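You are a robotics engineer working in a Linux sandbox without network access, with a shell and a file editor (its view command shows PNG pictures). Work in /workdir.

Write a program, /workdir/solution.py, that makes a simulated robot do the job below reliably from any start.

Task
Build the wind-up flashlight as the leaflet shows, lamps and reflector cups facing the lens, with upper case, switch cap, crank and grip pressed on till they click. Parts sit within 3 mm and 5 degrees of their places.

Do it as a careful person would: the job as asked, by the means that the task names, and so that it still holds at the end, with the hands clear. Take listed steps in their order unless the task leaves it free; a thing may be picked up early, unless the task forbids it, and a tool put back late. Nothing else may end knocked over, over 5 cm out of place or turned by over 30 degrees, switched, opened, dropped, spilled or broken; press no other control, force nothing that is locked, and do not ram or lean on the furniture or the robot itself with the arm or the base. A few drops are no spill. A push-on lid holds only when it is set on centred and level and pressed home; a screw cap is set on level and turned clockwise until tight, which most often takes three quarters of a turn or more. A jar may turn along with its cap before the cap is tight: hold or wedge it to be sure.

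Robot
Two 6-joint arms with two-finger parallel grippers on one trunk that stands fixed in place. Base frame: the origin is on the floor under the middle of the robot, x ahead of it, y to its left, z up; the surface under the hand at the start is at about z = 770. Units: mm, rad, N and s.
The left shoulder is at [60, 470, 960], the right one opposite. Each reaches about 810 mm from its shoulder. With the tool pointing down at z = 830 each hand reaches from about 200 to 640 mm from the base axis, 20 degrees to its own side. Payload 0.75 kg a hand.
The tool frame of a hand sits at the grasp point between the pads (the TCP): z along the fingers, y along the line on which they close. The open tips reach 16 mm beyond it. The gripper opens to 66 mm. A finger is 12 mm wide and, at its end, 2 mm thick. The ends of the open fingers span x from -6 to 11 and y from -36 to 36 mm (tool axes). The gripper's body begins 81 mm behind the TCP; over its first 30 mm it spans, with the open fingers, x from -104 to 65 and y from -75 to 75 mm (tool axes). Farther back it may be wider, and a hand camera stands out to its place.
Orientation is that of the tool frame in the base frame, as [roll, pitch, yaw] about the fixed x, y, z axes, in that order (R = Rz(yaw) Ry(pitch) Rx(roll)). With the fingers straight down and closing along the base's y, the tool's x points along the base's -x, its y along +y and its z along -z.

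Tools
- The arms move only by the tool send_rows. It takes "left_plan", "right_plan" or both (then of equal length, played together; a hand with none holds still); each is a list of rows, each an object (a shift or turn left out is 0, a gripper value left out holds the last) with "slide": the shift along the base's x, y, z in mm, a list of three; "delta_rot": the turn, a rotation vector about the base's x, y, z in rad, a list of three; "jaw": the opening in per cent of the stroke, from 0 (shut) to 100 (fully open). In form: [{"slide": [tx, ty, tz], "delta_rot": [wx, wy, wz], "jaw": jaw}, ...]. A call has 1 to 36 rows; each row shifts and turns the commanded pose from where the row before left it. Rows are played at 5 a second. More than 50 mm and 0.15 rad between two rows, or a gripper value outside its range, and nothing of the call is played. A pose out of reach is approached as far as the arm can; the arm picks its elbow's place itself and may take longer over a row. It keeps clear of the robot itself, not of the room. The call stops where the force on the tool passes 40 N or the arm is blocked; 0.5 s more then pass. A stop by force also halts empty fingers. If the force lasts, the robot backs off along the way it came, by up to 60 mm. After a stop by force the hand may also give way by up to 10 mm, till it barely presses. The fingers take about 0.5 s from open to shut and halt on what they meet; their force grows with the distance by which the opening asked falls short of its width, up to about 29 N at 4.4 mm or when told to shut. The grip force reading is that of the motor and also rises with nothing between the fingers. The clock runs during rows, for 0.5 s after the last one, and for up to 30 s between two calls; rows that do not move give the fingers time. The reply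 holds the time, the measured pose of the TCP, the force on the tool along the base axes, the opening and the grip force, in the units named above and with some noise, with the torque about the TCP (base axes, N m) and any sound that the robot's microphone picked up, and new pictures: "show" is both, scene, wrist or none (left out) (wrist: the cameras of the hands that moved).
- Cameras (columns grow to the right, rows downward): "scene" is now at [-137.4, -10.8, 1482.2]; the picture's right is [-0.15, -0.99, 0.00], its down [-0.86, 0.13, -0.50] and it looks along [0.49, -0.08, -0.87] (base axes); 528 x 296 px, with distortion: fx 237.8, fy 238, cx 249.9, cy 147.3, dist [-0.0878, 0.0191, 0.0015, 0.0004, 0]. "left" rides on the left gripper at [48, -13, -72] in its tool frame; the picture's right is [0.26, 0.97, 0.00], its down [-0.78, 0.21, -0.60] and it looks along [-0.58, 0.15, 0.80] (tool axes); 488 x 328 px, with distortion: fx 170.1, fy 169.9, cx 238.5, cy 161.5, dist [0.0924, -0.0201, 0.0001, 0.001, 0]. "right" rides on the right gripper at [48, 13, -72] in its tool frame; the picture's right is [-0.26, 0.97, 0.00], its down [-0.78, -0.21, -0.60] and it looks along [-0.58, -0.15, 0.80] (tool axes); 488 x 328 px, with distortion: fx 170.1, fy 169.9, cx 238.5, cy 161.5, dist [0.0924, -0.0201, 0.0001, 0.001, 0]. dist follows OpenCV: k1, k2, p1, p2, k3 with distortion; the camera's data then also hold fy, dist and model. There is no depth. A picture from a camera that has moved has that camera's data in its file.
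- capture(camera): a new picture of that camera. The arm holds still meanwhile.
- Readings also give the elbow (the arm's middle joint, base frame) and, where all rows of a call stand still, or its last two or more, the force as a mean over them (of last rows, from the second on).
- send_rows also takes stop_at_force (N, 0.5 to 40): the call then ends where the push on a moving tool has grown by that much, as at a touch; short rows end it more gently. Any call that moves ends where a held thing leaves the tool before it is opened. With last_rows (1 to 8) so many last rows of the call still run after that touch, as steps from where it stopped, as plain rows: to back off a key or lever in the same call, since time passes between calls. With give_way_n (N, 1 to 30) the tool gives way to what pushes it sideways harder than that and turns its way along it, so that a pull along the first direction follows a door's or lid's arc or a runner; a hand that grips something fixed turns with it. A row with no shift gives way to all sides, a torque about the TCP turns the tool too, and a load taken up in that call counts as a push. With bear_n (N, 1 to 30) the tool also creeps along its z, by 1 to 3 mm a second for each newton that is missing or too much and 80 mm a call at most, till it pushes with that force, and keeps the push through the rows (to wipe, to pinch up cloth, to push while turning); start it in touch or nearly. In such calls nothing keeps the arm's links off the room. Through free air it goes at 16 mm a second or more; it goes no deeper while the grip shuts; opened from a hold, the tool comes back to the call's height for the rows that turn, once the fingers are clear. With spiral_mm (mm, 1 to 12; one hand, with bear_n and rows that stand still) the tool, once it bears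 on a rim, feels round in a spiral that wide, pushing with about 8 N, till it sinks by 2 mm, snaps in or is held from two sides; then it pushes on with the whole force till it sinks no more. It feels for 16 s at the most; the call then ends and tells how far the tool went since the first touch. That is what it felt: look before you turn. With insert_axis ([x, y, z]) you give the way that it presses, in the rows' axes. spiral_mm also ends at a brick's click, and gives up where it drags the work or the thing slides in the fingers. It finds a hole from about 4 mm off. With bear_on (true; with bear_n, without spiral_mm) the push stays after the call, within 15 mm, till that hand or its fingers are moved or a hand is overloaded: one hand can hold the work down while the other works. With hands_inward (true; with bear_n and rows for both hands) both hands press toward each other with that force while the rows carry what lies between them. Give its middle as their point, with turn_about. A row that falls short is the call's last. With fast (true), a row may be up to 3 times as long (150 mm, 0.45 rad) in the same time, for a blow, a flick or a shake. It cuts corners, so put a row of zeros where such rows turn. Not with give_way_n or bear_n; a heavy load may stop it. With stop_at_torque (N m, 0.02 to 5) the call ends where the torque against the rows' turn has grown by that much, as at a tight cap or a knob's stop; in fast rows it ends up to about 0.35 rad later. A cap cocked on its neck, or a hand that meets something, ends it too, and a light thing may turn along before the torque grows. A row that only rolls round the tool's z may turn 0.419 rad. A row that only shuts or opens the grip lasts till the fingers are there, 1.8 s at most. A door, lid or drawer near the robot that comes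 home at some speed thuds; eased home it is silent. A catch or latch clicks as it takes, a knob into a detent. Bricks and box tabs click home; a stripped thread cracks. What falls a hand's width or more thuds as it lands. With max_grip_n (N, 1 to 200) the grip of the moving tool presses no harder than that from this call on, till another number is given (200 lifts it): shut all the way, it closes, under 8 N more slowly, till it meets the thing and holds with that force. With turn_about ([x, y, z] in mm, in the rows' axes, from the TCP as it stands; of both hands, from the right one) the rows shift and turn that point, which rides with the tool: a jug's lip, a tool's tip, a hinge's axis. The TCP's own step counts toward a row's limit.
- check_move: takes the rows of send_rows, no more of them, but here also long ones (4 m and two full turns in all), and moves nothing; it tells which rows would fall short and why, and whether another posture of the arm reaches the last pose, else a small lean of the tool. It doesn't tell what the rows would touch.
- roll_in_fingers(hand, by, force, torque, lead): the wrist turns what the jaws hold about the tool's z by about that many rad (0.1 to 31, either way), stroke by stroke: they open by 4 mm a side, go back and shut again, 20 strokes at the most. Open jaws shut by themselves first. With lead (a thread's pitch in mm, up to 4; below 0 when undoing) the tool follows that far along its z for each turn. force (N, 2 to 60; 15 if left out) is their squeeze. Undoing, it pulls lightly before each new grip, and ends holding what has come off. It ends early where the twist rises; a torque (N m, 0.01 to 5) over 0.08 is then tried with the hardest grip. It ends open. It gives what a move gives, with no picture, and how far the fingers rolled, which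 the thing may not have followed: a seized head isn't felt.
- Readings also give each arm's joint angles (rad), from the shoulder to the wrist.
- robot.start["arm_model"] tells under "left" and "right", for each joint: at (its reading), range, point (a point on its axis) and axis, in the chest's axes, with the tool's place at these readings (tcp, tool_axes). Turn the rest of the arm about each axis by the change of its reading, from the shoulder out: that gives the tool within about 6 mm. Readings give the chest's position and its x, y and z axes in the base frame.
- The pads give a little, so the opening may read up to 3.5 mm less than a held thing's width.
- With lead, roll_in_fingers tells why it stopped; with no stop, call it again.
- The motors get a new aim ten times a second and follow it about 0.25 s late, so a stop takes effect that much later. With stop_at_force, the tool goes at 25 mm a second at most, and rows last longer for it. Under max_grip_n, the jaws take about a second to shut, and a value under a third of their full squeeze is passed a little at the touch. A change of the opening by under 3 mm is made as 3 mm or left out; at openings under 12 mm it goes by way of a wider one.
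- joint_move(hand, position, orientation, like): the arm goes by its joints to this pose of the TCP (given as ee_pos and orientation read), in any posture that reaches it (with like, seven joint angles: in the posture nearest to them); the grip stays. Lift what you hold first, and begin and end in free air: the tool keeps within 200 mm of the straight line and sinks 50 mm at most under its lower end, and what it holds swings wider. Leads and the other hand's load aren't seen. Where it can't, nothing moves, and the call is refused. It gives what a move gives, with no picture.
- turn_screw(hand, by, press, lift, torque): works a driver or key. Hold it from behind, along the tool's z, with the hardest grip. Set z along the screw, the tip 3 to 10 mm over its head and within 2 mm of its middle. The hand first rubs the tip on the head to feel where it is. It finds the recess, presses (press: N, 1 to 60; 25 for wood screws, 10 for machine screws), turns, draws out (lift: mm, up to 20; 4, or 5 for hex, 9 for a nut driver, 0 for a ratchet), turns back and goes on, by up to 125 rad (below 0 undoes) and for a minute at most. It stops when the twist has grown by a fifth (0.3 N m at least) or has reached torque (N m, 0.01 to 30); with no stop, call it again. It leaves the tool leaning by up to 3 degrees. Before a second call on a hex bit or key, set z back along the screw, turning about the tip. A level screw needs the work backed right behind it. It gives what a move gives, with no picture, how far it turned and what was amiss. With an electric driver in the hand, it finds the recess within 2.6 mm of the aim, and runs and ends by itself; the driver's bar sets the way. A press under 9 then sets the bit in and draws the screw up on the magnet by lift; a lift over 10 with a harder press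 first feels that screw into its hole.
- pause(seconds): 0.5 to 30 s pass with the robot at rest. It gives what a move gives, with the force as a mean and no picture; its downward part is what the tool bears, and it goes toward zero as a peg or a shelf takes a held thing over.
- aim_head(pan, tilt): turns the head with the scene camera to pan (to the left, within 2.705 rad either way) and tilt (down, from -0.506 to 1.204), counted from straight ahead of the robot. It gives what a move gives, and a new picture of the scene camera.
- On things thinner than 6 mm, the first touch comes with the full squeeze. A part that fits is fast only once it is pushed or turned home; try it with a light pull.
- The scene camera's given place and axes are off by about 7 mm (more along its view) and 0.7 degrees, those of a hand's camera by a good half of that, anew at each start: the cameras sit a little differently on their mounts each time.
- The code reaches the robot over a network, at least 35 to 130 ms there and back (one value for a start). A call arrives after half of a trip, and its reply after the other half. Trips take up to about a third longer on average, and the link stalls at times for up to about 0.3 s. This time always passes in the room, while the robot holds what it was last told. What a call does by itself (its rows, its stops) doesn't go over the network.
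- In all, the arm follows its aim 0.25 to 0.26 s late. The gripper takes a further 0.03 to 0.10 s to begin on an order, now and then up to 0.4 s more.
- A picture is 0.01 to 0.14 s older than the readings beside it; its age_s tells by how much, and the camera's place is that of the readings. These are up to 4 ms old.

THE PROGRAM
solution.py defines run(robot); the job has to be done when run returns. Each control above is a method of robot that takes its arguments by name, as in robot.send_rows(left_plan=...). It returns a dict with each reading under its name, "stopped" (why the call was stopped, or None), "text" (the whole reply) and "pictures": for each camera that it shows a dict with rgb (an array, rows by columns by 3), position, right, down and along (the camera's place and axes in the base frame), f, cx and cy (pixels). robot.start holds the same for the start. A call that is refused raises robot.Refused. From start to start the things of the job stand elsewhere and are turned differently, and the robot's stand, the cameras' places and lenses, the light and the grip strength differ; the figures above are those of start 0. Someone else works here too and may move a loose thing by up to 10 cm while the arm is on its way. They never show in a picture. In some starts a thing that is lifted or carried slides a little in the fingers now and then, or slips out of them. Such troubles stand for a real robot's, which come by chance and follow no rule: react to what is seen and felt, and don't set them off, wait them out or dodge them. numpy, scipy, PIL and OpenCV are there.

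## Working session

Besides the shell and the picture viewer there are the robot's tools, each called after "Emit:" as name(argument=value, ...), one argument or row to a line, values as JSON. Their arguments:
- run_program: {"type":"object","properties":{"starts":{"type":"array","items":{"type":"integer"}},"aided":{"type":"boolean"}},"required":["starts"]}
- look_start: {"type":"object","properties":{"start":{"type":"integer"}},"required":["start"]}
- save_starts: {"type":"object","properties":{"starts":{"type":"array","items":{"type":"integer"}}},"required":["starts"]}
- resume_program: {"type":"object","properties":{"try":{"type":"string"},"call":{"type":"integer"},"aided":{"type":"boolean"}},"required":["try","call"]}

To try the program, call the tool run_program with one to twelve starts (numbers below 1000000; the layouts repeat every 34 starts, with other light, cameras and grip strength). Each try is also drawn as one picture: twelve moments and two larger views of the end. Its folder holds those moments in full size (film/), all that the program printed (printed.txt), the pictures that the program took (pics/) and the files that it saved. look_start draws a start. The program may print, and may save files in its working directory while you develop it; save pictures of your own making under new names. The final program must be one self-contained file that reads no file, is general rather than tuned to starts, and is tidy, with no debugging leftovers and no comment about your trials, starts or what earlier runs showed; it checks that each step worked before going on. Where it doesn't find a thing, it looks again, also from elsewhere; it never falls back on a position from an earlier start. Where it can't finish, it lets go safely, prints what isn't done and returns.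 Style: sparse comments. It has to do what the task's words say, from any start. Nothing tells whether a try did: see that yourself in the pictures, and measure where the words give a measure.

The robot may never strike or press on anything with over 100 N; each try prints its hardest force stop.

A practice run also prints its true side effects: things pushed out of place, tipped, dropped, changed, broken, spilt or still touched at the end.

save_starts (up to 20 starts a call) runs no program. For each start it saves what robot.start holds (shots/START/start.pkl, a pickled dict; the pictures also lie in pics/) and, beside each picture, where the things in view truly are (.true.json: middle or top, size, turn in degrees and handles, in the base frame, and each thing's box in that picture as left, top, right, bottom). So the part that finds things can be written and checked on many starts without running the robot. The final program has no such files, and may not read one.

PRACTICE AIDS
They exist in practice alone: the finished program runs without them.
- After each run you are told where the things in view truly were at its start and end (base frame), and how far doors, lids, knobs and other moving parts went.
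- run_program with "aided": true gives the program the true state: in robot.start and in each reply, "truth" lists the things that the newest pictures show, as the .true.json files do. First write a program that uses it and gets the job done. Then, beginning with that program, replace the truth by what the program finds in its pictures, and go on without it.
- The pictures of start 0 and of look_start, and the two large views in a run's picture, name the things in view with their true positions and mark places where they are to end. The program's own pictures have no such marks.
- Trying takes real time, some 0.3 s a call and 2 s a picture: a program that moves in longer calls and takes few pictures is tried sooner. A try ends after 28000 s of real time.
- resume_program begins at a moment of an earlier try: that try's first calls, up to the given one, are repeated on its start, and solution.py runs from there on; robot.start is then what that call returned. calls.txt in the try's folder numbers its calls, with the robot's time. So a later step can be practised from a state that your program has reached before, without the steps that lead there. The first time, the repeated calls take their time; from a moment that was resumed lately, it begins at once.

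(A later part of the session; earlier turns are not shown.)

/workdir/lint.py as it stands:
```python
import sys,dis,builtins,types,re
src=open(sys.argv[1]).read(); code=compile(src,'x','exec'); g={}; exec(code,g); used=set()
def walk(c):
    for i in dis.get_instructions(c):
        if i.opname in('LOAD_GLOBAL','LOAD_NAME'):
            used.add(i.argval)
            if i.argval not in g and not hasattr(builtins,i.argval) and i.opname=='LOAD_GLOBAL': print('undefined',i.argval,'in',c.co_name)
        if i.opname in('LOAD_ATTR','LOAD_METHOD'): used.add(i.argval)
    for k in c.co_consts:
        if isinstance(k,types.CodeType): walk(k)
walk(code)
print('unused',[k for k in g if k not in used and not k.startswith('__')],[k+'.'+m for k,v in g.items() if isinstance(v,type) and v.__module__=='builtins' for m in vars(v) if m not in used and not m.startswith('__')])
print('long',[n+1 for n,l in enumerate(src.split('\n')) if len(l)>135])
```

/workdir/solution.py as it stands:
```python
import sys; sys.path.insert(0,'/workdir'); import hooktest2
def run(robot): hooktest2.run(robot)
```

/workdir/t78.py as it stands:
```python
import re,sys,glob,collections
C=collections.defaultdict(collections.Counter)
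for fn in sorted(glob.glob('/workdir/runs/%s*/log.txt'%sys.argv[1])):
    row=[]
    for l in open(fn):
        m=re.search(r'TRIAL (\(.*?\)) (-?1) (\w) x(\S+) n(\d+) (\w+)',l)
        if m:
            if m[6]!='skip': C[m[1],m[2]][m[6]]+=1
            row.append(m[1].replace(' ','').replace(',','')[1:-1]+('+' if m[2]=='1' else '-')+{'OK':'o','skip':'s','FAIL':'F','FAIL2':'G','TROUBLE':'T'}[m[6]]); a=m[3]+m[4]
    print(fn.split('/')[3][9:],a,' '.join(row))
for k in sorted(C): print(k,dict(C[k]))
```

```bash
cd /workdir; python t78.py 049 | sed 's/00\.9/L/g; s/71\.7/H/g'; for r in 180 184 174; do echo "-- $r"; grep "PINCH\|PLATES" runs/049_start$r/log.txt | sed 's/^ *//; s/; dri.*//; s/ t0//g; s/ t180//g' | cut -c1-120; done
```

```text
133 l25 L+o L+o L+o H+F H+o L-o L-o L-o H-o H-o L+F L+G L+o H+o H+o
172 r38 L+F L+o L+o H+o H+o L-o L-F L-o H-o H-F L+o L+F L+o H+o H+o
174 l10 L+G L+G L+o H+o H+o L-F L-F L-o H-F H-s L+G L+o L+o H+o H+F
177 l-29 L+o L+G L+o H+o H+F L-G L-G L-o H-s H-s L+o L+o L+o H+o H+o
180 r37 L+o L+F L+F H+F H+o L-o L-F L-o H-o H-F L+o L+o L+F H+F H+G
182 r37 L+o L+o L+F H+o H+o L-o L-o L-o H-o H-F L+o L+o L+o H+F H+o
184 r36 L+o L+o L+o H+o H+o L-F L-o L-F H-o H-F L+o L+o L+o H+F H+o
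186 r25 L+o L+F L+o H+o H+F L-G L-o L-o H-o H-o L+o L+o L+o H+o H+o
('(0, 0.9)', '-1') {'OK': 15, 'FAIL': 6, 'FAIL2': 3}
('(0, 0.9)', '1') {'OK': 35, 'FAIL': 8, 'FAIL2': 5}
('(7, 1.7)', '-1') {'OK': 8, 'FAIL': 5}
('(7, 1.7)', '1') {'FAIL': 8, 'OK': 23, 'FAIL2': 1}
-- 180
492 PLATES -0.3,-0.1,0.5 case -0.5,0.1 low -1,0,17; lam 49,1,19; tri 60,2,19; fro 70,2,19
514 PINCH r T(58.3,2.2,40.4 l23) c0.9 -7.5 1.8 err -0.7,-1.0,-0.9 then -1.7,-1.4,-1.2 w47.4
536 PINCH r T(73.0,2.6,40.4 l22) c0.8 7.5 1.8 err -0.1,0.3,-0.1 then -0.6,-0.2,-0.0 w47.4
544 PLATES -0.1,-0.3,0.8 case -0.5,0.4 low -1,1,17; lam 49,2,19; tri 59,2,19; fro 70,2,19
709 PLATES -0.2,-1.0,0.4 case -0.8,0.3 low -1,1,17; lam 49,1,19; tri 59,1,19; fro 70,1,19
731 PINCH r T(57.9,-1.5,40.4 l23) c0.8 -7.5 -1.8 err 0.1,-0.6,-0.5 then 0.2,-0.7,-0.5 w47.4
750 PINCH r T(72.7,-1.0,40.4 l22) c0.8 7.5 -1.8 err -0.9,0.5,1.5 then -0.8,0.6,2.4 w47.4
758 PLATES -0.4,-0.8,0.7 case -0.3,-0.1 low -1,1,17; lam 49,-1,19; tri 60,1,19; fro 71,1,19
930 PLATES -0.3,-1.1,0.6 case 0.2,-0.7 low 0,0,17; lam 50,0,19; tri 61,0,19; fro 71,-1,19
949 PINCH r T(59.0,1.1,40.4 l23) c0.9 -7.5 1.8 err -0.1,0.1,0.4 then -0.7,-0.5,-0.8 w47.4
969 PINCH r T(73.8,1.5,40.4 l22) c0.8 7.5 1.8 err 0.2,0.0,-0.5 then -0.4,-1.6,-0.5 w47.4
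977 PLATES -0.1,-1.0,0.3 case 0.0,0.3 low 0,1,17; lam 50,2,19; tri 60,2,19; fro 70,2,19
-- 184
602 PLATES 0.8,0.9,0.9 case -0.7,0.4 low -1,1,17; lam 49,2,19; tri 60,2,19; fro 70,2,19
619 PINCH r T(58.1,2.0,40.4 l23) c0.8 -7.5 1.8 err 0.4,-0.1,0.1 then 0.0,-0.3,-0.0 w47.4
637 PINCH r T(72.1,2.5,40.7 l23) c0.6 7.5 1.8 err -0.1,0.0,0.3 then -0.9,-0.4,0.5 w47.4
644 PLATES 0.9,0.5,1.0 case -0.8,0.3 low -1,1,17; lam 49,2,19; tri 59,2,19; fro 70,2,19
801 PLATES 1.1,0.3,1.0 case -0.2,0.2 low 0,1,17; lam 50,2,19; tri 60,2,19; fro 71,2,19
816 PINCH r T(58.6,-1.5,40.3 l23) c1.7 -7.5 -1.8 err -0.4,0.2,0.2 then -0.3,0.1,-0.3 w47.4
839 PINCH r T(72.6,-1.0,40.7 l23) c0.7 7.5 -1.8 err -0.5,0.4,1.1 then -0.5,0.7,1.4 w47.4
846 PLATES 1.0,0.3,-0.8 case -0.1,-0.2 low 0,0,17; lam 50,-1,19; tri 60,-1,19; fro 71,-1,19
1059 PLATES 1.0,-0.2,-1.0 case 0.5,-0.5 low 1,0,17; lam 50,-1,19; tri 61,-1,19; fro 71,-1,19
1079 PINCH r T(59.3,1.4,40.4 l23) c0.8 -7.5 1.8 err -0.1,0.1,-0.2 then -0.3,0.2,-0.4 w47.4
1099 PINCH r T(73.4,1.5,40.7 l23) c1.6 7.5 1.8 err 0.2,-0.1,-0.5 then -0.1,-0.5,-0.4 w47.4
1106 PLATES 1.0,-0.4,1.0 case 0.1,0.2 low 0,1,17; lam 50,2,19; tri 60,2,19; fro 71,2,19
-- 174
417 PLATES -0.2,1.2,-0.4 case 0.1,-0.2 low 1,0,17; lam 50,1,19; tri 61,0,19; fro 72,-1,19
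435 PINCH r T(56.4,1.6,41.2 l15) c0.3 -7.5 1.8 err 0.2,-0.2,-0.2 then -0.1,0.2,0.3 w47.6
453 PINCH r T(69.5,1.8,41.5 l7) c0.3 7.5 1.8 err -0.1,0.3,0.3 then -0.4,-1.1,-0.7 w47.6
459 PLATES -0.0,1.7,-0.0 case -0.1,0.2 low 0,1,17; lam 50,2,19; tri 61,2,19; fro 71,2,19
625 PLATES 0.1,0.8,0.6 case -0.0,0.1 low 1,1,17; lam 50,2,19; tri 61,2,19; fro 71,2,19
646 PINCH l T(47.9,-1.6,40.4 l22) c1.8 -7.5 -1.8 err 0.4,-0.0,0.3 then -0.4,-0.1,-0.3 w47.6
668 PINCH l T(62.1,-1.1,40.0 l30) c1.0 7.5 -1.8 err 0.1,-0.1,0.6 then 0.0,1.1,0.8 w47.6
674 PLATES -0.8,0.9,-0.2 case -0.2,-0.2 low 0,0,17; lam 50,-1,19; tri 60,-1,19; fro 71,-1,19
809 PLATES -0.8,0.7,-0.6 case 0.0,-0.2 low 1,0,17; lam 51,0,19; tri 61,0,19; fro 71,-1,19
828 PINCH l T(47.2,1.4,40.0 l30) c0.9 -7.5 1.8 err -0.0,1.1,1.9 then 0.9,0.1,2.3 w47.6
847 PINCH l T(62.3,1.5,40.0 l30) c1.0 7.5 1.8 err -0.5,1.7,0.7 then 0.7,-0.6,0.8 w47.6
853 PLATES -1.0,0.7,-0.2 case 0.4,0.5 low 1,2,17; lam 52,3,19; tri 62,3,19; fro 72,3,19
```

```bash
cd /workdir; ls; wc -l src/*.py; cp final_045.py solution.py; cat mk.sh
```

```text
__pycache__
bench.pkl
boot.py
calib_bench.py
calib_bench2.py
calib_case.py
calib_finger.py
calib_parts.py
case_cal.pkl
crops.py
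dev.py
e1.py
e10.py
e2.py
e3.py
e4.py
e5.py
e6.py
e7.py
e8.py
e9.py
ed.py
endpics.py
endtruth.py
final_045.py
findcase.py
fingers.pkl
hooktest.py
hooktest2.py
kin.py
kinfit.py
layouts.json
lib0.py
lint.py
lq.sh
lv.py
mat.py
mk.sh
mont.py
off.py
pics
pm.py
revpics.py
rig.py
runs
shots
solution.py
src
src_032
src_035b
src_041
src_044
src_045
src_ctx13a
src_ctx6
src_old
start0
stub.py
t1.py
t10.py
t11.py
t12.py
t13.py
t14.py
t15.py
t16.py
t17.py
t18.py
t19.py
t2.py
t20.py
t21.py
t22.py
t23.py
t24.py
t25.py
t26.py
t27.py
t28.py
t29.py
t3.py
t30.py
t31.py
t32.py
t33.py
t34.py
t35.py
t36.py
t37.py
t38.py
t39.py
t4.py
t40.py
t41.py
t42.py
t43.py
t44.py
t45.py
t46.py
t47.py
t48.py
t49.py
t5.py
t50.py
t51.py
t52.py
t53.py
t54.py
t55.py
t56.py
t57.py
t58.py
t59.py
t6.py
t60.py
t61.py
t62.py
t63.py
t64.py
t65.py
t66.py
t67.py
t68.py
t69.py
t7.py
t70.py
t71.py
t72.py
t73.py
t74.py
t75.py
t76.py
t77.py
t78.py
t8.py
t8b.py
t9.py
tab.py
up.py
v
views.pkl
xp.py
    84 src/a_geom.py
   128 src/b_shape.py
   293 src/c_view.py
   186 src/d_models.py
   128 src/e_kinematics.py
   234 src/f_arm.py
   268 src/g_plan.py
   256 src/h_search.py
   704 src/i_job.py
  2281 total
cd /workdir; { echo '"""Builds the wind-up flashlight: it finds the parts by fitting solid models to the hand cameras'"'"' pictures,'; echo 'plans grasps and regrasps, sets each part in by sight and touch, and looks whether it sits before going on."""'; cat src/*.py; } > ${1:-solution.py}; python lint.py ${1:-solution.py}
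```

```bash
cd /workdir; sed -n 1,420p src/i_job.py
```

```text
# ---------------------------------------------------------------- keeping track of the bench

class Missing(Exception):
    """Something that cannot be found; the job ends."""


class Part:
    """felt: the hand has just left it where it is thought to be; odds: the log odds that it is that way round;
    dislike: extra costs of grasps already tried."""

    def __init__(self, name, kind, host=None, place=I4):
        self.name, self.kind, self.host, self.place = name, kind, host, place
        self.pose, self.built, self.snapped, self.felt, self.odds = None, False, False, False, 0.0
        self.dislike = np.zeros((2, len(kind.grasps)))

    @property
    def centre(self):
        return apply(self.pose, self.kind.middle)

    @property
    def seat(self):
        T = self.host.pose @ self.place
        return frame(self.place[:3, :3], T[:3, 3]) if self.host.kind.spins else T

    def misplacement(self):
        """How far the part is beside its seat and above it, and by how many degrees it is turned."""
        D = inv(self.seat) @ self.pose @ self.kind.turns
        off, axes = apply(D[0], self.kind.middle) - self.kind.middle, [2] if self.kind.spins else [0, 1, 2]
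        return norm(off[:2]), off[2], np.arccos(np.clip(D[:, axes, axes].min(1).max(), -1, 1)) / DEG

    def sits(self, leniency=1.0):
        """The pictures tell the tilt of a small part only roughly, but one that is perched on its seat is well off."""
        beside, above, turned = self.misplacement()
        return np.hypot(beside, above) < 2.3 * leniency and turned < (3.5 + 70 / self.kind.radius) * leniency

    def is_engaged(self):
        beside, above, turned = self.misplacement()
        return beside < 5 and above < self.kind.entry - 1 and turned < 16

    def is_on_case(self):
        return self.pose is not None and (np.abs(self.centre[:2]) < [78, 30]).all()


def kit():
    """The parts by name, as far as the leaflet and the fixtures tell where they are."""
    parts = {'lower case': Part('lower case', LOWER_CASE)}
    for name, kind, host, place in STEPS:
        parts[name] = Part(name, kind, parts[host], place)
    for name, x in zip(('lower case', 'lamp board', 'lens'), (0, *HOLDERS)):
        parts[name].pose = shift(x)
    return parts


# Where each arm looks on its side of the bench, and from which direction.
SURVEY = [(30, -30, (0, -0.5, 1)), (20, 0, (0.7, 0, 1)), (60, 0, (-0.4, -0.5, 1)), (60, -130, (0.3, 0.3, 1)),
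          (200, -130, (0, -0.3, 1)), (310, -110, (-0.3, 0, 1)), (290, 20, (0, -0.4, 1)), (230, 65, (-0.2, -0.3, 1)),
          (150, 30, (0.4, -0.3, 1))]


class Workshop:
    """The robot at its bench: it keeps track of the arms, the cameras and the parts."""

    def __init__(self, robot):
        self.robot, self.kit = robot, kit()
        self.arms = [Arm(robot, name) for name in ('left', 'right')]
        self.parts = [self.kit[step[0]] for step in STEPS]
        self.active, self.views, self.strays, self.random = None, [], [], np.random.default_rng(0)

    def bodies(self, *but):
        return [(p.kind.shape, p.pose) for p in self.parts if p.pose is not None and p not in but]

    def scenery(self, *but):
        return [(FIXTURES if self.kit['lower case'] in but else BENCH, I4), (TABLE_TOP, I4)] + self.bodies(*but)

    def terrain(self, *but):
        return Terrain([(BENCH, I4)] + self.bodies(*but) + self.strays)

    def go(self, arm, T, jaw, terrain, load=np.zeros((0, 3)), spare=0):
        points = np.vstack([finger_points(max(arm.width, jaw or 0))[::7], BODY, load])
        for _ in range(2):
            arm.travel(T, lambda S: terrain.lift(shift(z=-spare) @ S, points) if terrain else 0, jaw)
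            if norm(gap(T, arm.pose) * [1, 1, 1, 200, 200, 200]) < 30:
                return
        raise Trouble(f'the {arm.name} arm does not get there')

    def park(self, arm):
        T = arm.calibration.room @ frame(DOWN, (300, -430 * arm.side, 1000))
        self.go(arm, T, 66, self.terrain() if arm.calibration.room is not I4 else None)

    def use(self, arm):
        if self.active not in (None, arm):
            self.park(self.active)
        self.active = arm

    def find_bench(self):
        for arm in self.arms:
            self.park(arm)
        for pan, tilt in (0, 1.0), (0, 0.85), (0.25, 0.95), (-0.25, 0.95):
            bench = bench_in(self.robot.aim_head(pan=pan, tilt=tilt)['pictures']['scene'])
            if bench is not None:
                for arm in self.arms:
                    arm.calibration.room = inv(bench)
                return
        raise Missing('the lower case was not found')

    def loosen(self, mm):
        for arm in self.arms:
            arm.calibration.loosen(mm)

    def place_view(self, arm, shot, tries=2, learn=True, held=()):
        """The view of a shot, placed by the bench that it shows, and how well that fits; it also calibrates the arm."""
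        origin = np.zeros(3)
        T, doubt = arm.calibration.expect(shot[1], origin)
        view = arm.view(*shot)
        view.bodies += [(shape, inv(arm.mount) @ H) for shape, H in held]
        others = self.scenery()[1:]
        fit = hunt([view], BENCH, I4, inv(doubt), others, tries)
        if learn and fit.score < 0.35:
            pushed = np.diag([1, 1, 0, 0, 0, MAT_LEVER ** -2]) * 7 ** 2
            wide = hunt([view], BENCH, I4, inv(doubt + pushed), others, 8)
            if wide.score > max(1.2 * fit.score + 0.03, 0.27):
                fit = wide
                self.loosen(7)
        if fit.score > 0.15:
            view.pose = inv(fit.T) @ view.pose
            if learn:
                arm.calibration.learn(shot[1], origin, inv(fit.T) @ T, inv(fit.info))
        return view, fit.score

    def look(self, arm, held=()):
        return self.place_view(arm, arm.shot(), held=held)[0]

    def survey_shots(self, arm, vary=0.0):
        self.use(arm)
        terrain, shots, mirror = self.terrain(), [], np.array([arm.side, 1, 1])
        for x, y, wish in SURVEY:
            change = self.random.normal(size=(2, 3)) * [[20, 20, 0], [0.3, 0.3, 0]] * vary
            target, wish = np.array([[x, y, 0], wish]) * mirror + change
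            T = lookout(arm, terrain, target, 205, wish, 60)[0]
            if T is not None:
                with suppress(Trouble):
                    self.go(arm, T, 66, terrain, spare=45)
                    shots.append(arm.shot())
        return shots

    def calibrate(self, arm):
        """Surveys the arm's side of the bench and learns the arm's errors from it; returns the views."""
        blank = arm.calibration
        for vary in 0, 1, 1:
            shots, results = self.survey_shots(arm, vary), []
            arm.find_fingers(shots)
            for first in range(3):
                arm.calibration = deepcopy(blank)
                order = shots[first:3] + shots[:first] + shots[3:]
                scores = [self.place_view(arm, shot, (32, 12, 8, 4)[min(k, 3)])[1] for k, shot in enumerate(order)]
                results.append((np.mean(scores[:4]), arm.calibration))
                if results[-1][0] > 0.36:
                    break
            score, arm.calibration = max(results, key=lambda r: r[0])
            if score > 0.2:
                return [self.place_view(arm, shot, learn=False)[0] for shot in shots]
            arm.calibration = blank
        raise Missing(f'the {arm.name} camera does not find the bench')

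    def survey(self):
        return [self.place_view(arm, shot)[0] for arm in self.arms for shot in self.survey_shots(arm, 1)]

    def take_stock(self, views):
        """Checks where the loose parts are thought to be, and looks for those that are not there."""
        loose = [self.kit[name] for name in EASIEST_TO_TELL if not self.kit[name].built]
        for part in loose:
            nearest = [] if part.pose is None else nearest_views(views, part.centre, 3)
            if nearest and self.fit(part, nearest, 2, 3).support < 0.55 * part.kind.plain:
                part.pose = None
        for part in loose:
            if part.pose is None:
                fit = find(part.kind, views, self.bodies())
                part.pose = fit and fit.T

    def close_views(self, centre, bearings=(0, 100, -100, 180, 50, -50), distance=140):
        """Three views of a place from different sides."""
        terrain, views, eyes = self.terrain(), [], []
        first = self.active if abs(centre[0]) < 80 else self.arms[int(centre[0] > 0)]
        for arm in sorted(self.arms, key=lambda arm: arm is not first):
            home = unit((apply(arm.calibration.room, shoulder(arm.side)) - centre) * [1, 1, 0])
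            for bearing in bearings:
                T = lookout(arm, terrain, centre, distance, rot(EZ * bearing * DEG) @ home * 0.75 + EZ, 25)[0]
                if T is None or any(norm((T @ arm.mount)[:3, 3] - eye) < 40 for eye in eyes):
                    continue
                self.use(arm)
                eyes.append((T @ arm.mount)[:3, 3])
                with suppress(Trouble):
                    self.go(arm, T, 66, terrain)
                    views.append(self.look(arm))
                if len(views) == 3:
                    break
            if len(views) > 1:
                self.views = views
                return views
        raise Trouble('the place cannot be seen')

    def more_views(self, centre):
        with suppress(Trouble):
            return self.close_views(centre, (50, -50, 140, -140, 0), 112)
        return []

    def is_free(self, kind, T):
        """Looks whether anything unknown lies where a part is to be put down, and keeps that in mind."""
        known = len(self.strays)
        with suppress(Trouble):
            for mask, _ in Overview(self.close_views(apply(T, kind.middle)), self.bodies()).blobs():
                cells = Overview.CELLS[mask]
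                if (np.abs(apply(inv(T), cells) - kind.middle) < kind.size / 2 + 10).all(1).any():
                    self.strays.append((Shape([box(*zip(cells.min(0), cells.max(0) + 25 * EZ), VOID)], 1000), I4))
        return len(self.strays) == known

    def fit(self, part, views, mm, degrees, tries=1):
        """A fit of a part near where it is thought to be."""
        info = about(spread(mm, degrees), part.pose[:3, :3] @ part.kind.middle)
        return hunt(views, part.kind.shape, part.pose, info, self.scenery(part), tries)

    def refit_host(self, part, views):
        """The case is loose in its jig and takes along what is built into it; the crank has play of its own."""
        lower, upper, crank = (self.kit[name] for name in ('lower case', 'upper case', 'crank'))
        case = upper if upper.snapped else lower
        level = frame(rot(EZ * heading(case.pose)), (*case.pose[:2, 3], case.place[2, 3]))
        fit = hunt(views, case.kind.shape, level, spread([0.6, 0.6, 0.25], [0.3, 0.3, 0.6]), self.scenery(case))
        if fit.support > 0.4 * case.kind.plain:
            moved = fit.T @ inv(case.pose)
            for other in self.kit.values():
                if other.built or other in (lower, case):
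                    other.pose = moved @ other.pose
        if part.host is crank:
            fit = hunt(views, CRANK.shape, crank.pose, spread([0.6, 0.6, 0.4], [1.5, 1.5, 4]), self.scenery(crank), 4)
            if fit.support > 0.4 * CRANK.plain:
                crank.pose = fit.T

    def track(self, part, views, least=0.5):
        """Fits a part that is on the case; whether it shows."""
        self.refit_host(part, views)
        plain = part.kind.plain
        best, fit = self.fit(part, views, [0.8, 0.8, 1.5], 2.5, 2), self.fit(part, views, [3, 3, 4], 10, 16)
        if fit.support > max(1.25 * best.support + 0.02, 0.55 * plain):
            best = fit
        if best.support < 0.62 * plain and not part.built and not part.snapped:
            fit = self.fit(part, views, [8, 5, 6], 25, 96)
            others = [(BENCH, I4)] + self.bodies(*(p for p in self.parts if not p.built))
            if fit.support > max(1.5 * best.support, 0.55 * plain) and not intrudes(part.kind, fit.T, others, 2.5):
                best = fit
        if best.support > least * plain:
            part.pose = best.T
        return best.support > least * plain

    def inspect(self, part, centre, least=1.0):
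        """Looks at a place from near by; whether the part rests there."""
        kind, views = part.kind, self.close_views(centre)
        rivals = [p for p in self.parts if not p.built and p.pose is not None and norm(p.centre - centre) < 12]
        others = self.scenery(part, *rivals)
        fit, stayed = locate(kind, views, centre, others, 4), False
        if part.pose is not None:
            fit = max(fit, polish(kind, views, self.fit(part, views, [2, 2, 1], 3), others, 3), key=merit)
            stayed = part.felt and norm(apply(fit.T, kind.middle) - part.centre) < 6
        doubted = [p for p in self.parts if not p.built and p.kind is not UPPER_CASE]
        if not convinces(kind, fit, 0.6 if stayed else least) or intrudes(kind, fit.T, self.bodies(part, *doubted)):
            return False
        if kind.wrong is not None:
            T, end = fit.T, kind.wrong[::-1]
            odds = part.odds * np.round(end @ T[:3, :3].T @ part.pose[:3, :3] @ end) if stayed else 0.0
            fit, part.odds = right_way_round(kind, views, T, others, odds)
            if part.odds < 0.14:
                fit, part.odds = right_way_round(kind, views + self.more_views(apply(T, kind.middle)), T, others, odds)
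        for rival in rivals:
            rival.pose = None
        part.pose = fit.T
        return True

    def seek(self, part):
        """Finds a part, looking ever more widely; someone may have moved it."""
        if part.is_on_case():
            views = self.close_views(part.centre)
            if self.track(part, views) or self.track(part, views + self.more_views(part.centre), 0.28 if part.felt else 0.45):
                return
        if part.pose is not None:
            if self.inspect(part, part.centre):
                return
            part.pose, part.felt = None, False
            fit = find(part.kind, self.views, self.bodies())
            if fit and self.inspect(part, apply(fit.T, part.kind.middle)):
                return
        for least, count in (1.0, 3), (0.9, 5), (0.85, 7), (0.75, 4):
            views, tried = self.survey(), []
            self.take_stock(views)
            spots = [] if part.pose is None else [part.centre]
            spots += candidates(part.kind, views, self.bodies(part))[:count]
            spots += candidates(part.kind, views, self.bodies(*(p for p in self.parts if not p.built)))[:4]
            del views
            for spot in spots:
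                if all(norm(spot - other) > 12 for other in tried):
                    tried.append(spot)
                    if self.inspect(part, spot, least):
                        return
                    part.pose = None
        raise Missing(f'the {part.name} was not found')


# ---------------------------------------------------------------- handling the parts

class Builder(Workshop):
    """held: the part in the active hand, its pose there and the width by which it is held."""
    held = None

    def hover(self, arm, T, tolerance=0.9):
        """Goes straight to a pose and sees to it that the tool is turned as asked."""
        arm.line(T)
        for _ in range(3):
            if norm(gap(T, arm.pose)[3:]) > tolerance * DEG:
                arm.line(T)

    def holds(self, arm):
        return max(0.7, self.held[2] - 4.5) < arm.width < self.held[2] + 2.2

    def check_hold(self, arm):
        if not self.holds(arm):
            raise Trouble(f'the {self.held[0].name} is not in the fingers as it should be')

    def grasp(self, arm, part, G, width, graze=0):
        """Brings the fingers round a part by sight and shuts them."""
        kind, play = part.kind, TIGHT_PLAY if graze else PICK_PLAY
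        overlap = np.clip(apply(part.pose, kind.shape.points)[:, 2].max() - apply(part.pose @ G, PAD)[2], 4, 12)
        self.use(arm)
        self.go(arm, shift(z=overlap + 26) @ part.pose @ G, np.clip(width + play, 4 + play, 66), self.terrain())
        for mm in 0.8, 0.4:
            fit = self.fit(part, [self.look(arm)], [mm, mm, 0.3], [1, 1, 0.5 + mm])
            if fit.count > 25 and fit.support < 0.35 * kind.plain:
                raise Trouble(f'the {part.name} is no longer there')
            part.pose = fit.T
            if mm > 0.5:
                self.hover(arm, shift(z=overlap + 9) @ part.pose @ G)
        goal = apply(part.pose @ G, PAD)
        arm.settle(PAD, goal + EZ * (overlap + 2), 0.8, 4)
        to_ground = np.ptp(apply(part.pose, kind.shape.points)[:, 2]) < 6
        if arm.lower(PAD, goal, -2.5 if to_ground else 0.8) > 2.5 + 0.6 * graze:
            raise Trouble('the fingers are blocked')
        arm.ease()
        arm.settle(PAD, np.r_[goal[:2], apply(arm.pose, PAD)[2]] if to_ground else goal, 0.5, 3)
        miss = gap(inv(arm.pose) @ part.pose @ G @ shift(*PAD), shift(*PAD))
        arm.grip(0)
        self.held = part, nudge(shift(*PAD), miss * [1, 0, 1, 0, 1, 0]) @ shift(*-PAD) @ inv(G), width
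        self.check_hold(arm)

    def convey(self, arm, T):
        part, H, _ = self.held
        self.go(arm, T, None, self.terrain(), apply(H, part.kind.shape.points[::5]))

    def hand_view(self, arm):
        part, H, _ = self.held
        view = self.look(arm, [(part.kind.shape, H)])
        view.bodies.pop()
        view.pose = arm.pose @ arm.mount
        return view

    def fit_held(self, arm, view, H, wide=False):
        """A fit of the held part near the pose H in the hand, and its weight as evidence."""
        part, tool = self.held[0], arm.pose
        mm, degrees, tries = ([3, 0.4, 3], [1.5, 10, 3], 16) if wide else ([0.5, 0.25, 0.4], [0.7, 1.7, 0.7], 1)
        info = about(spread(mm, degrees, tool[:3, :3]), tool[:3, :3] @ (PAD - H[:3, 3]))
        fit = hunt([view], part.kind.shape, tool @ H, info, self.scenery(part), tries)
        return inv(tool) @ fit.T, (fit.support - 0.02 * wide) * fit.count ** 0.6

    def confirms(self, arm, H, rival):
        """Whether the held part also seems to sit at H rather than at a rival pose against another background."""
        start = arm.pose
        places = np.array([shift(x, y, 25) @ start for x, y in ((0, -50), (-45, -25), (45, -25), (-50, 0), (50, 0), (0, 0))])
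        self.convey(arm, places[(strain(arm, places) + 0.5 * np.arange(len(places))).argmin()])
        view = self.hand_view(arm)
        weights = [self.fit_held(arm, view, S)[1] for S in (H, rival)]
        self.convey(arm, shift(z=14) @ start)
        self.hover(arm, start, 0.7)
        return weights[0] > 1.25 * weights[1]

    def in_hand(self, arm, host=False):
        """Looks how the part sits in the fingers, and with host where its seat is; returns how far it has slid."""
        part, H, width = self.held

        def distance(S):
            return np.abs(apply(S, part.kind.shape.points) - apply(H, part.kind.shape.points)).max()

        self.check_hold(arm)
        view = self.hand_view(arm)
        (now, weight), (slid, slid_weight) = (self.fit_held(arm, view, H, wide) for wide in (False, True))
        if slid_weight > 1.55 * weight and (distance(slid) < 2.5 or self.confirms(arm, slid, now)):
            now = slid
        self.held = part, now, width
        if host:
            view.bodies.append((part.kind.shape, inv(arm.mount) @ now))
            self.refit_host(part, [view])
        return distance(now)

    def carry(self, arm, T, options, offset, play, host=False):
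        """Brings the held part to an offset from the pose T, or from a better one of options if it slides in the fingers."""
        part, H, width = self.held
        near, far = shift(*offset), shift(*offset + 14 * EZ)
        self.convey(arm, far @ T @ inv(H))
        for looks in range(5):
            before = part.seat if host else I4
            slid = self.in_hand(arm, host)
            H, moved = self.held[1], (part.seat if host else I4) @ inv(before)
            T, options = moved @ T, [(moved @ S, cost) for S, cost in options]
            if slid < 1.5 and looks:
                return T
            if slid > 2:
                T = best_place(arm, part.kind, H, options, self.terrain(), width + play)
                if T is None:
                    break
                if norm(gap(T @ inv(H), arm.pose)[3:]) > 12 * DEG:
                    self.convey(arm, far @ T @ inv(H))
            self.hover(arm, near @ T @ inv(H), 0.7)
        raise Trouble(f'the {part.name} has slid in the fingers')
```

```bash
cd /workdir; sed -n 420,710p src/i_job.py
```

```text
        raise Trouble(f'the {part.name} has slid in the fingers')

    def let_go(self, arm, play):
        part, H, width = self.held
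        if arm.width > 0.7:
            part.pose = arm.pose @ H
        arm.ease()
        arm.grip(min(max(width, arm.width) + play + 0.5, 66))
        self.held = None
        self.loosen(1.0)
        arm.rise(18)

    def put_down(self, arm, T):
        T = self.carry(arm, T, [(shift(z=z) @ T, z) for z in (0, 2, 4)], 10 * EZ, PICK_PLAY)
        arm.lower(PAD, apply(T @ inv(self.held[1]), PAD), -0.3)
        self.held[0].felt = True
        self.let_go(arm, PICK_PLAY)

    def hook_over(self, arm, point, goal, depth):
        """Lowers the upper case tilted, so that its low wall shoves the loose plates clear of the other; whether it is in."""
        level = arm.pose

        def tilted(side, y, z):
            R = rot(EX * side * 9 * DEG) @ level[:3, :3]
            return frame(R, goal + (0, side * y, z) - R @ point)

        sides = np.array([1, -1, 0])
        costs = strain(arm, np.array([tilted(side, 0, 12) for side in sides])) + [2, 2, 0] * self.random.random(3) + [0, 0, 12]
        side = sides[costs.argmin()]
        self.hover(arm, tilted(side, -3.5, 26))
        arm.settle(point, goal + (0, -3.5 * side, 21), 0.5)
        arm.lower(point, goal - 3.5 * side * EY, 16)
        for y in side * np.array([2.3, 2.8, 1.5]):
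            arm.ease()
            arm.settle(point, goal + (0, y, 16.2), 0.6, 4)
            if arm.lower(point, goal + y * EY, 8.5) < 9.2:
                break
        else:
            return False
        arm.line(tilted(0, 0, 7.5))
        arm.settle(point, goal + 6.5 * EZ, 0.6, 3)
        return arm.lower(point, goal, depth) < 5

    def descend(self, arm, point, goal, depth):
        """Lowers a point of the held part to a depth over its seat, feeling for the way in; whether it is in."""
        kind, snaps = self.held[0].kind, arm.snaps
        caught = max(min(kind.entry - 2 - kind.give, 0.62 * kind.entry), depth + 1)
        if kind.aside.any():
            arm.settle(point, goal + 0.7 * kind.aside + EZ * (kind.entry + 1.5), 1.0, 3)
        arm.settle(point, goal + EZ * (kind.entry + 1.8), 0.35)
        heights = [np.inf, arm.lower(point, goal, depth - 0.7 * kind.give, kind.entry - 1.5 - kind.give)]
        while caught < heights[-1] < heights[-2] - 1.5 and arm.snaps == snaps:
            arm.feel_round(3.5)
            heights.append(apply(arm.pose, point)[2] - goal[2])
        return heights[-1] <= caught and abs(apply(arm.pose, point)[0] - goal[0]) < 4.5 or arm.snaps > snaps

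    def insert(self, arm, T):
        """Sets the held part into its seat and pushes it home."""
        part, snaps = self.held[0], arm.snaps
        kind = part.kind

        def rise():
            return apply(T, kind.middle)[2] - apply(part.seat, kind.middle)[2]

        def mark(X):
            """The point of the tool that is to meet the seat's point X, and that place."""
            point = apply(self.held[1] @ inv(T) @ shift(z=rise()) @ part.seat, X)
            return point, apply(part.seat, X + EZ * kind.entry) - EZ * kind.entry

        for _ in range(3):
            T = self.carry(arm, T, seats(part), kind.aside + EZ * (kind.entry + 9 - rise()), SEAT_PLAY, True)
            point, goal = mark(kind.nose)
            engaged = (self.hook_over if kind is UPPER_CASE else self.descend)(arm, point, goal, rise())
            self.check_hold(arm)
            if engaged:
                break
            arm.ease()
            self.loosen(1.0)
            arm.rise(max(goal[2] + kind.entry + 8 - apply(arm.pose, point)[2], 6))
        else:
            part.odds -= 1.2 * kind.spins
            raise Trouble(f'the {part.name} does not find its seat')
        point, goal = mark(np.zeros(3))
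        if arm.snaps == snaps and apply(arm.pose, point)[2] - goal[2] > rise() + 1.5 + kind.clicks:
            arm.lower(point, goal, rise(), np.inf, 8)
        if kind.clicks:
            part.snapped = arm.snaps > snaps or arm.push(point, 31, goal[2] - 2.5 - 2 * kind.give)
        part.felt = self.holds(arm) and norm(apply(arm.pose, point) - goal - EZ * rise()) < 9
        self.let_go(arm, SEAT_PLAY)
        part.pose = shift(z=-rise()) @ T

    def press(self, part):
        """Presses a part home with the shut fingertips; whether there was room to."""
        kind, terrain = part.kind, self.terrain()
        top = apply(part.pose, kind.top) if kind.clicks else part.centre + kind.top - kind.middle
        poses = LOOKOUTS.copy()
        poses[:, :3, 3] = top + EZ * 3 - poses[:, :3, :3] @ PAD
        choices = [cheapest(poses, strain(arm, poses) + (arm is not self.active), lambda T: terrain.crowding(T, 0))
                   for arm in self.arms]
        arm, (T, _) = min(zip(self.arms, choices), key=lambda choice: choice[1][1])
        if T is None:
            return False
        self.use(arm)
        self.go(arm, shift(z=22) @ T, 0, terrain)
        self.look(arm)
        self.hover(arm, shift(z=8) @ T)
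        self.look(arm)
        tips = PAD + np.array([[-4.85, 0, 0], [4.85, 0, 0]])
        lowness = np.exp(-(tips - PAD) @ T[2, :3] / 0.7)
        point, snaps = lowness @ tips / lowness.sum(), arm.snaps
        depth = -max(part.misplacement()[1], 0) - 3 - kind.give
        arm.settle(point, top + EZ * 3)
        height = arm.lower(point, top, depth, 0, 7)
        if kind.clicks and not part.snapped:
            part.snapped = arm.snaps > snaps or height > depth + 0.4 and arm.push(point, 33, top[2] + depth - 2)
        arm.ease()
        self.loosen(1.0)
        arm.rise(15)
        return True

    def move(self, part, goals):
        """Makes one move of a part toward one of goals; None stands for its seat."""
        for graze in 0, 0.5, 2, 4:
            move = plan(self.arms, part, goals or seats(part), self.terrain(part), graze)
            if move is not None:
                break
        else:
            return False
        k, grasp, part.pose, T, last = move
        arm, width, to_seat = self.arms[k], part.kind.widths[grasp], last and not goals
        if not to_seat and len(self.strays) < 4 and not self.is_free(part.kind, T):
            return True
        part.dislike[k, grasp] += 1.0
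        part.dislike[k, part.kind.widths == width] += 0.7
        self.grasp(arm, part, part.kind.grasps[grasp], width, graze)
        start, part.felt = apply(arm.pose, PAD), False
        arm.rise(max(part.kind.entry + 5, 12) if part.is_on_case() else 12)
        if not self.holds(arm):
            if arm.width > 0.7:
                arm.lower(PAD, start, 2)
            raise Trouble(f'the {part.name} has slipped')
        part.pose = None
        if to_seat:
            self.insert(arm, T)
        else:
            self.put_down(arm, T)
        return True

    def make_room(self, part):
        """Takes away the loose part that lies nearest to one that cannot be reached."""
        self.strays = []
        near = [p for p in self.parts if not p.built and p is not part and p.pose is not None
                and norm(p.centre - part.centre) < p.kind.radius + part.kind.radius + 45]
        for other in sorted(near, key=lambda p: norm(p.centre - part.centre) - p.kind.radius)[:2]:
            self.seek(other)
            if self.move(other, resting_places(other.kind, self.terrain())):
                return
        raise Trouble(f'the {part.name} cannot be grasped')

    def free_hand(self):
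        """After a mishap: lifts the hand clear and puts down what it still holds."""
        arm = self.active
        near = self.terrain().clearance(arm.pose[None], finger_points(arm.width))[0] < 3
        if self.held is None:
            if near or arm.force > arm.TOUCH:
                arm.ease()
                arm.rise(25)
            return
        part, H, width = self.held
        arm.grip(0)
        if part.pose is not None or arm.width < 0.7 or near and not self.holds(arm):
            pose, under = part.pose, apply(arm.pose, PAD) * [1, 1, 0]
            self.let_go(arm, SEAT_PLAY if part.is_on_case() else PICK_PLAY)
            part.pose = set_down(part.kind, np.eye(3), under) if pose is None else pose
            return
        arm.ease()
        arm.rise(12)
        terrain, R = self.terrain(), (arm.pose @ H)[:3, :3]
        hanging = [(shift(z=z) @ set_down(part.kind, R, spot), 6 + z / 2)
                   for spot in terrain.free_spots(20) for z in (0, 4, 10, 18)]
        T = best_place(arm, part.kind, H, resting_places(part.kind, terrain) + hanging, terrain, arm.width + PICK_PLAY)
        if T is None:
            raise Trouble(f'there is no room to put the {part.name} down')
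        self.convey(arm, shift(z=15) @ T @ inv(H))
        arm.lower(PAD, apply(T @ inv(H), PAD), -0.3)
        part.felt = self.holds(arm)
        self.let_go(arm, PICK_PLAY)

    def build(self, part):
        """Goes on with a part until it is seen in its seat, or has clicked."""
        part.built, pressed, self.strays = False, False, []
        for _ in range(16):
            try:
                self.free_hand()
                if part.snapped:
                    self.track(part, self.close_views(part.centre))
                else:
                    self.seek(part)
                part.built = part.snapped if part.kind.clicks else part.sits()
                if part.built:
                    return
                pressed = not pressed and part.is_engaged() and self.press(part)
                if not pressed and not self.move(part, None):
                    self.make_room(part)
            except Trouble as trouble:
                print(f'{part.name}: {trouble}')
        raise Missing(f'the {part.name} does not go into its place')

    def review(self):
        """Before the case is closed: builds anew what has come out of its seat."""
        inner = [p for p in self.parts if p.built]
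        for x in -30, 50:
            views = self.close_views(np.array([x, 0, 20.0]))
            for part in inner:
                if abs(part.centre[0] - x) < 40 and self.track(part, views) and not part.sits(1.5):
                    part.built = False
        for part in inner:
            if not part.built:
                self.build(part)

    def swing_crank(self, by):
        """Takes the crank by its grip, lifts its arm level and winds it on by an angle."""
        crank, grip = self.kit['crank'], self.kit['grip']
        level = frame(rot(EZ * heading(crank.pose)), crank.seat[:3, 3])
        path = [level @ turn(EZ * a) for a in np.linspace(0, by, 2 + int(abs(by) / 0.2))]
        motions = np.array(path + [path[-1] @ turn(-3 * DEG * EY)]) @ inv(crank.pose)
        k, grasp, grip.pose = plan_stroke(self.arms, grip, motions, self.terrain(grip))
        arm = self.arms[k]
        grip.dislike[k, grasp] += 0.5
        self.grasp(arm, grip, GRIP.grasps[grasp], GRIP.widths[grasp])
        start, crank_in_hand = arm.pose, inv(arm.pose) @ crank.pose
        for T in motions @ start:
            arm.line(T, free=False)
            arm.step(PAD, apply(T, PAD), free=False)
            crank.pose = arm.pose @ crank_in_hand
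        self.let_go(arm, PICK_PLAY)

    def rest_crank(self):
        """Sees to it that the crank's arm lies on the switch cap and its hub is down."""
        crank, grip = self.kit['crank'], self.kit['grip']
        for _ in range(8):
            try:
                self.free_hand()
                views = self.close_views(crank.centre)
                self.refit_host(crank, views)
                crank.pose = hunt(views, CRANK.shape, crank.pose, spread(1.5, [3, 3, 7]), self.scenery(crank, grip), 16).T
                grip.pose = grip.seat
                left = wrap(heading(self.kit['upper case'].pose) + np.pi - heading(crank.pose))
                if abs(left) > 10 * DEG:
                    self.swing_crank(np.clip(left, -0.9, 0.9))
                elif angle(crank.pose[:3, 2], EZ) < 5.3 * DEG or not self.press(crank):
                    return
            except Trouble as trouble:
                print(f'crank: {trouble}')
        raise Missing('the crank does not rest on the switch cap')

    def work(self):
        self.find_bench()
        self.take_stock(sum((self.calibrate(arm) for arm in self.arms), []))
        for part in self.parts:
            if part.kind is UPPER_CASE:
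                self.review()
            self.build(part)
        self.rest_crank()

    def withdraw(self):
        for _ in range(2):
            with suppress(Trouble):
                self.free_hand()
        for _ in range(2):
            with suppress(Trouble):
                if self.active:
                    self.park(self.active)
                return


def run(robot):
    builder = Builder(robot)
    try:
        builder.work()
        print('The flashlight is built.')
    except (Trouble, Missing) as trouble:
        print(f'Stopped: {trouble}. Not mounted:', ', '.join(p.name for p in builder.parts if not p.built) or 'nothing')
    finally:
        builder.withdraw()
```

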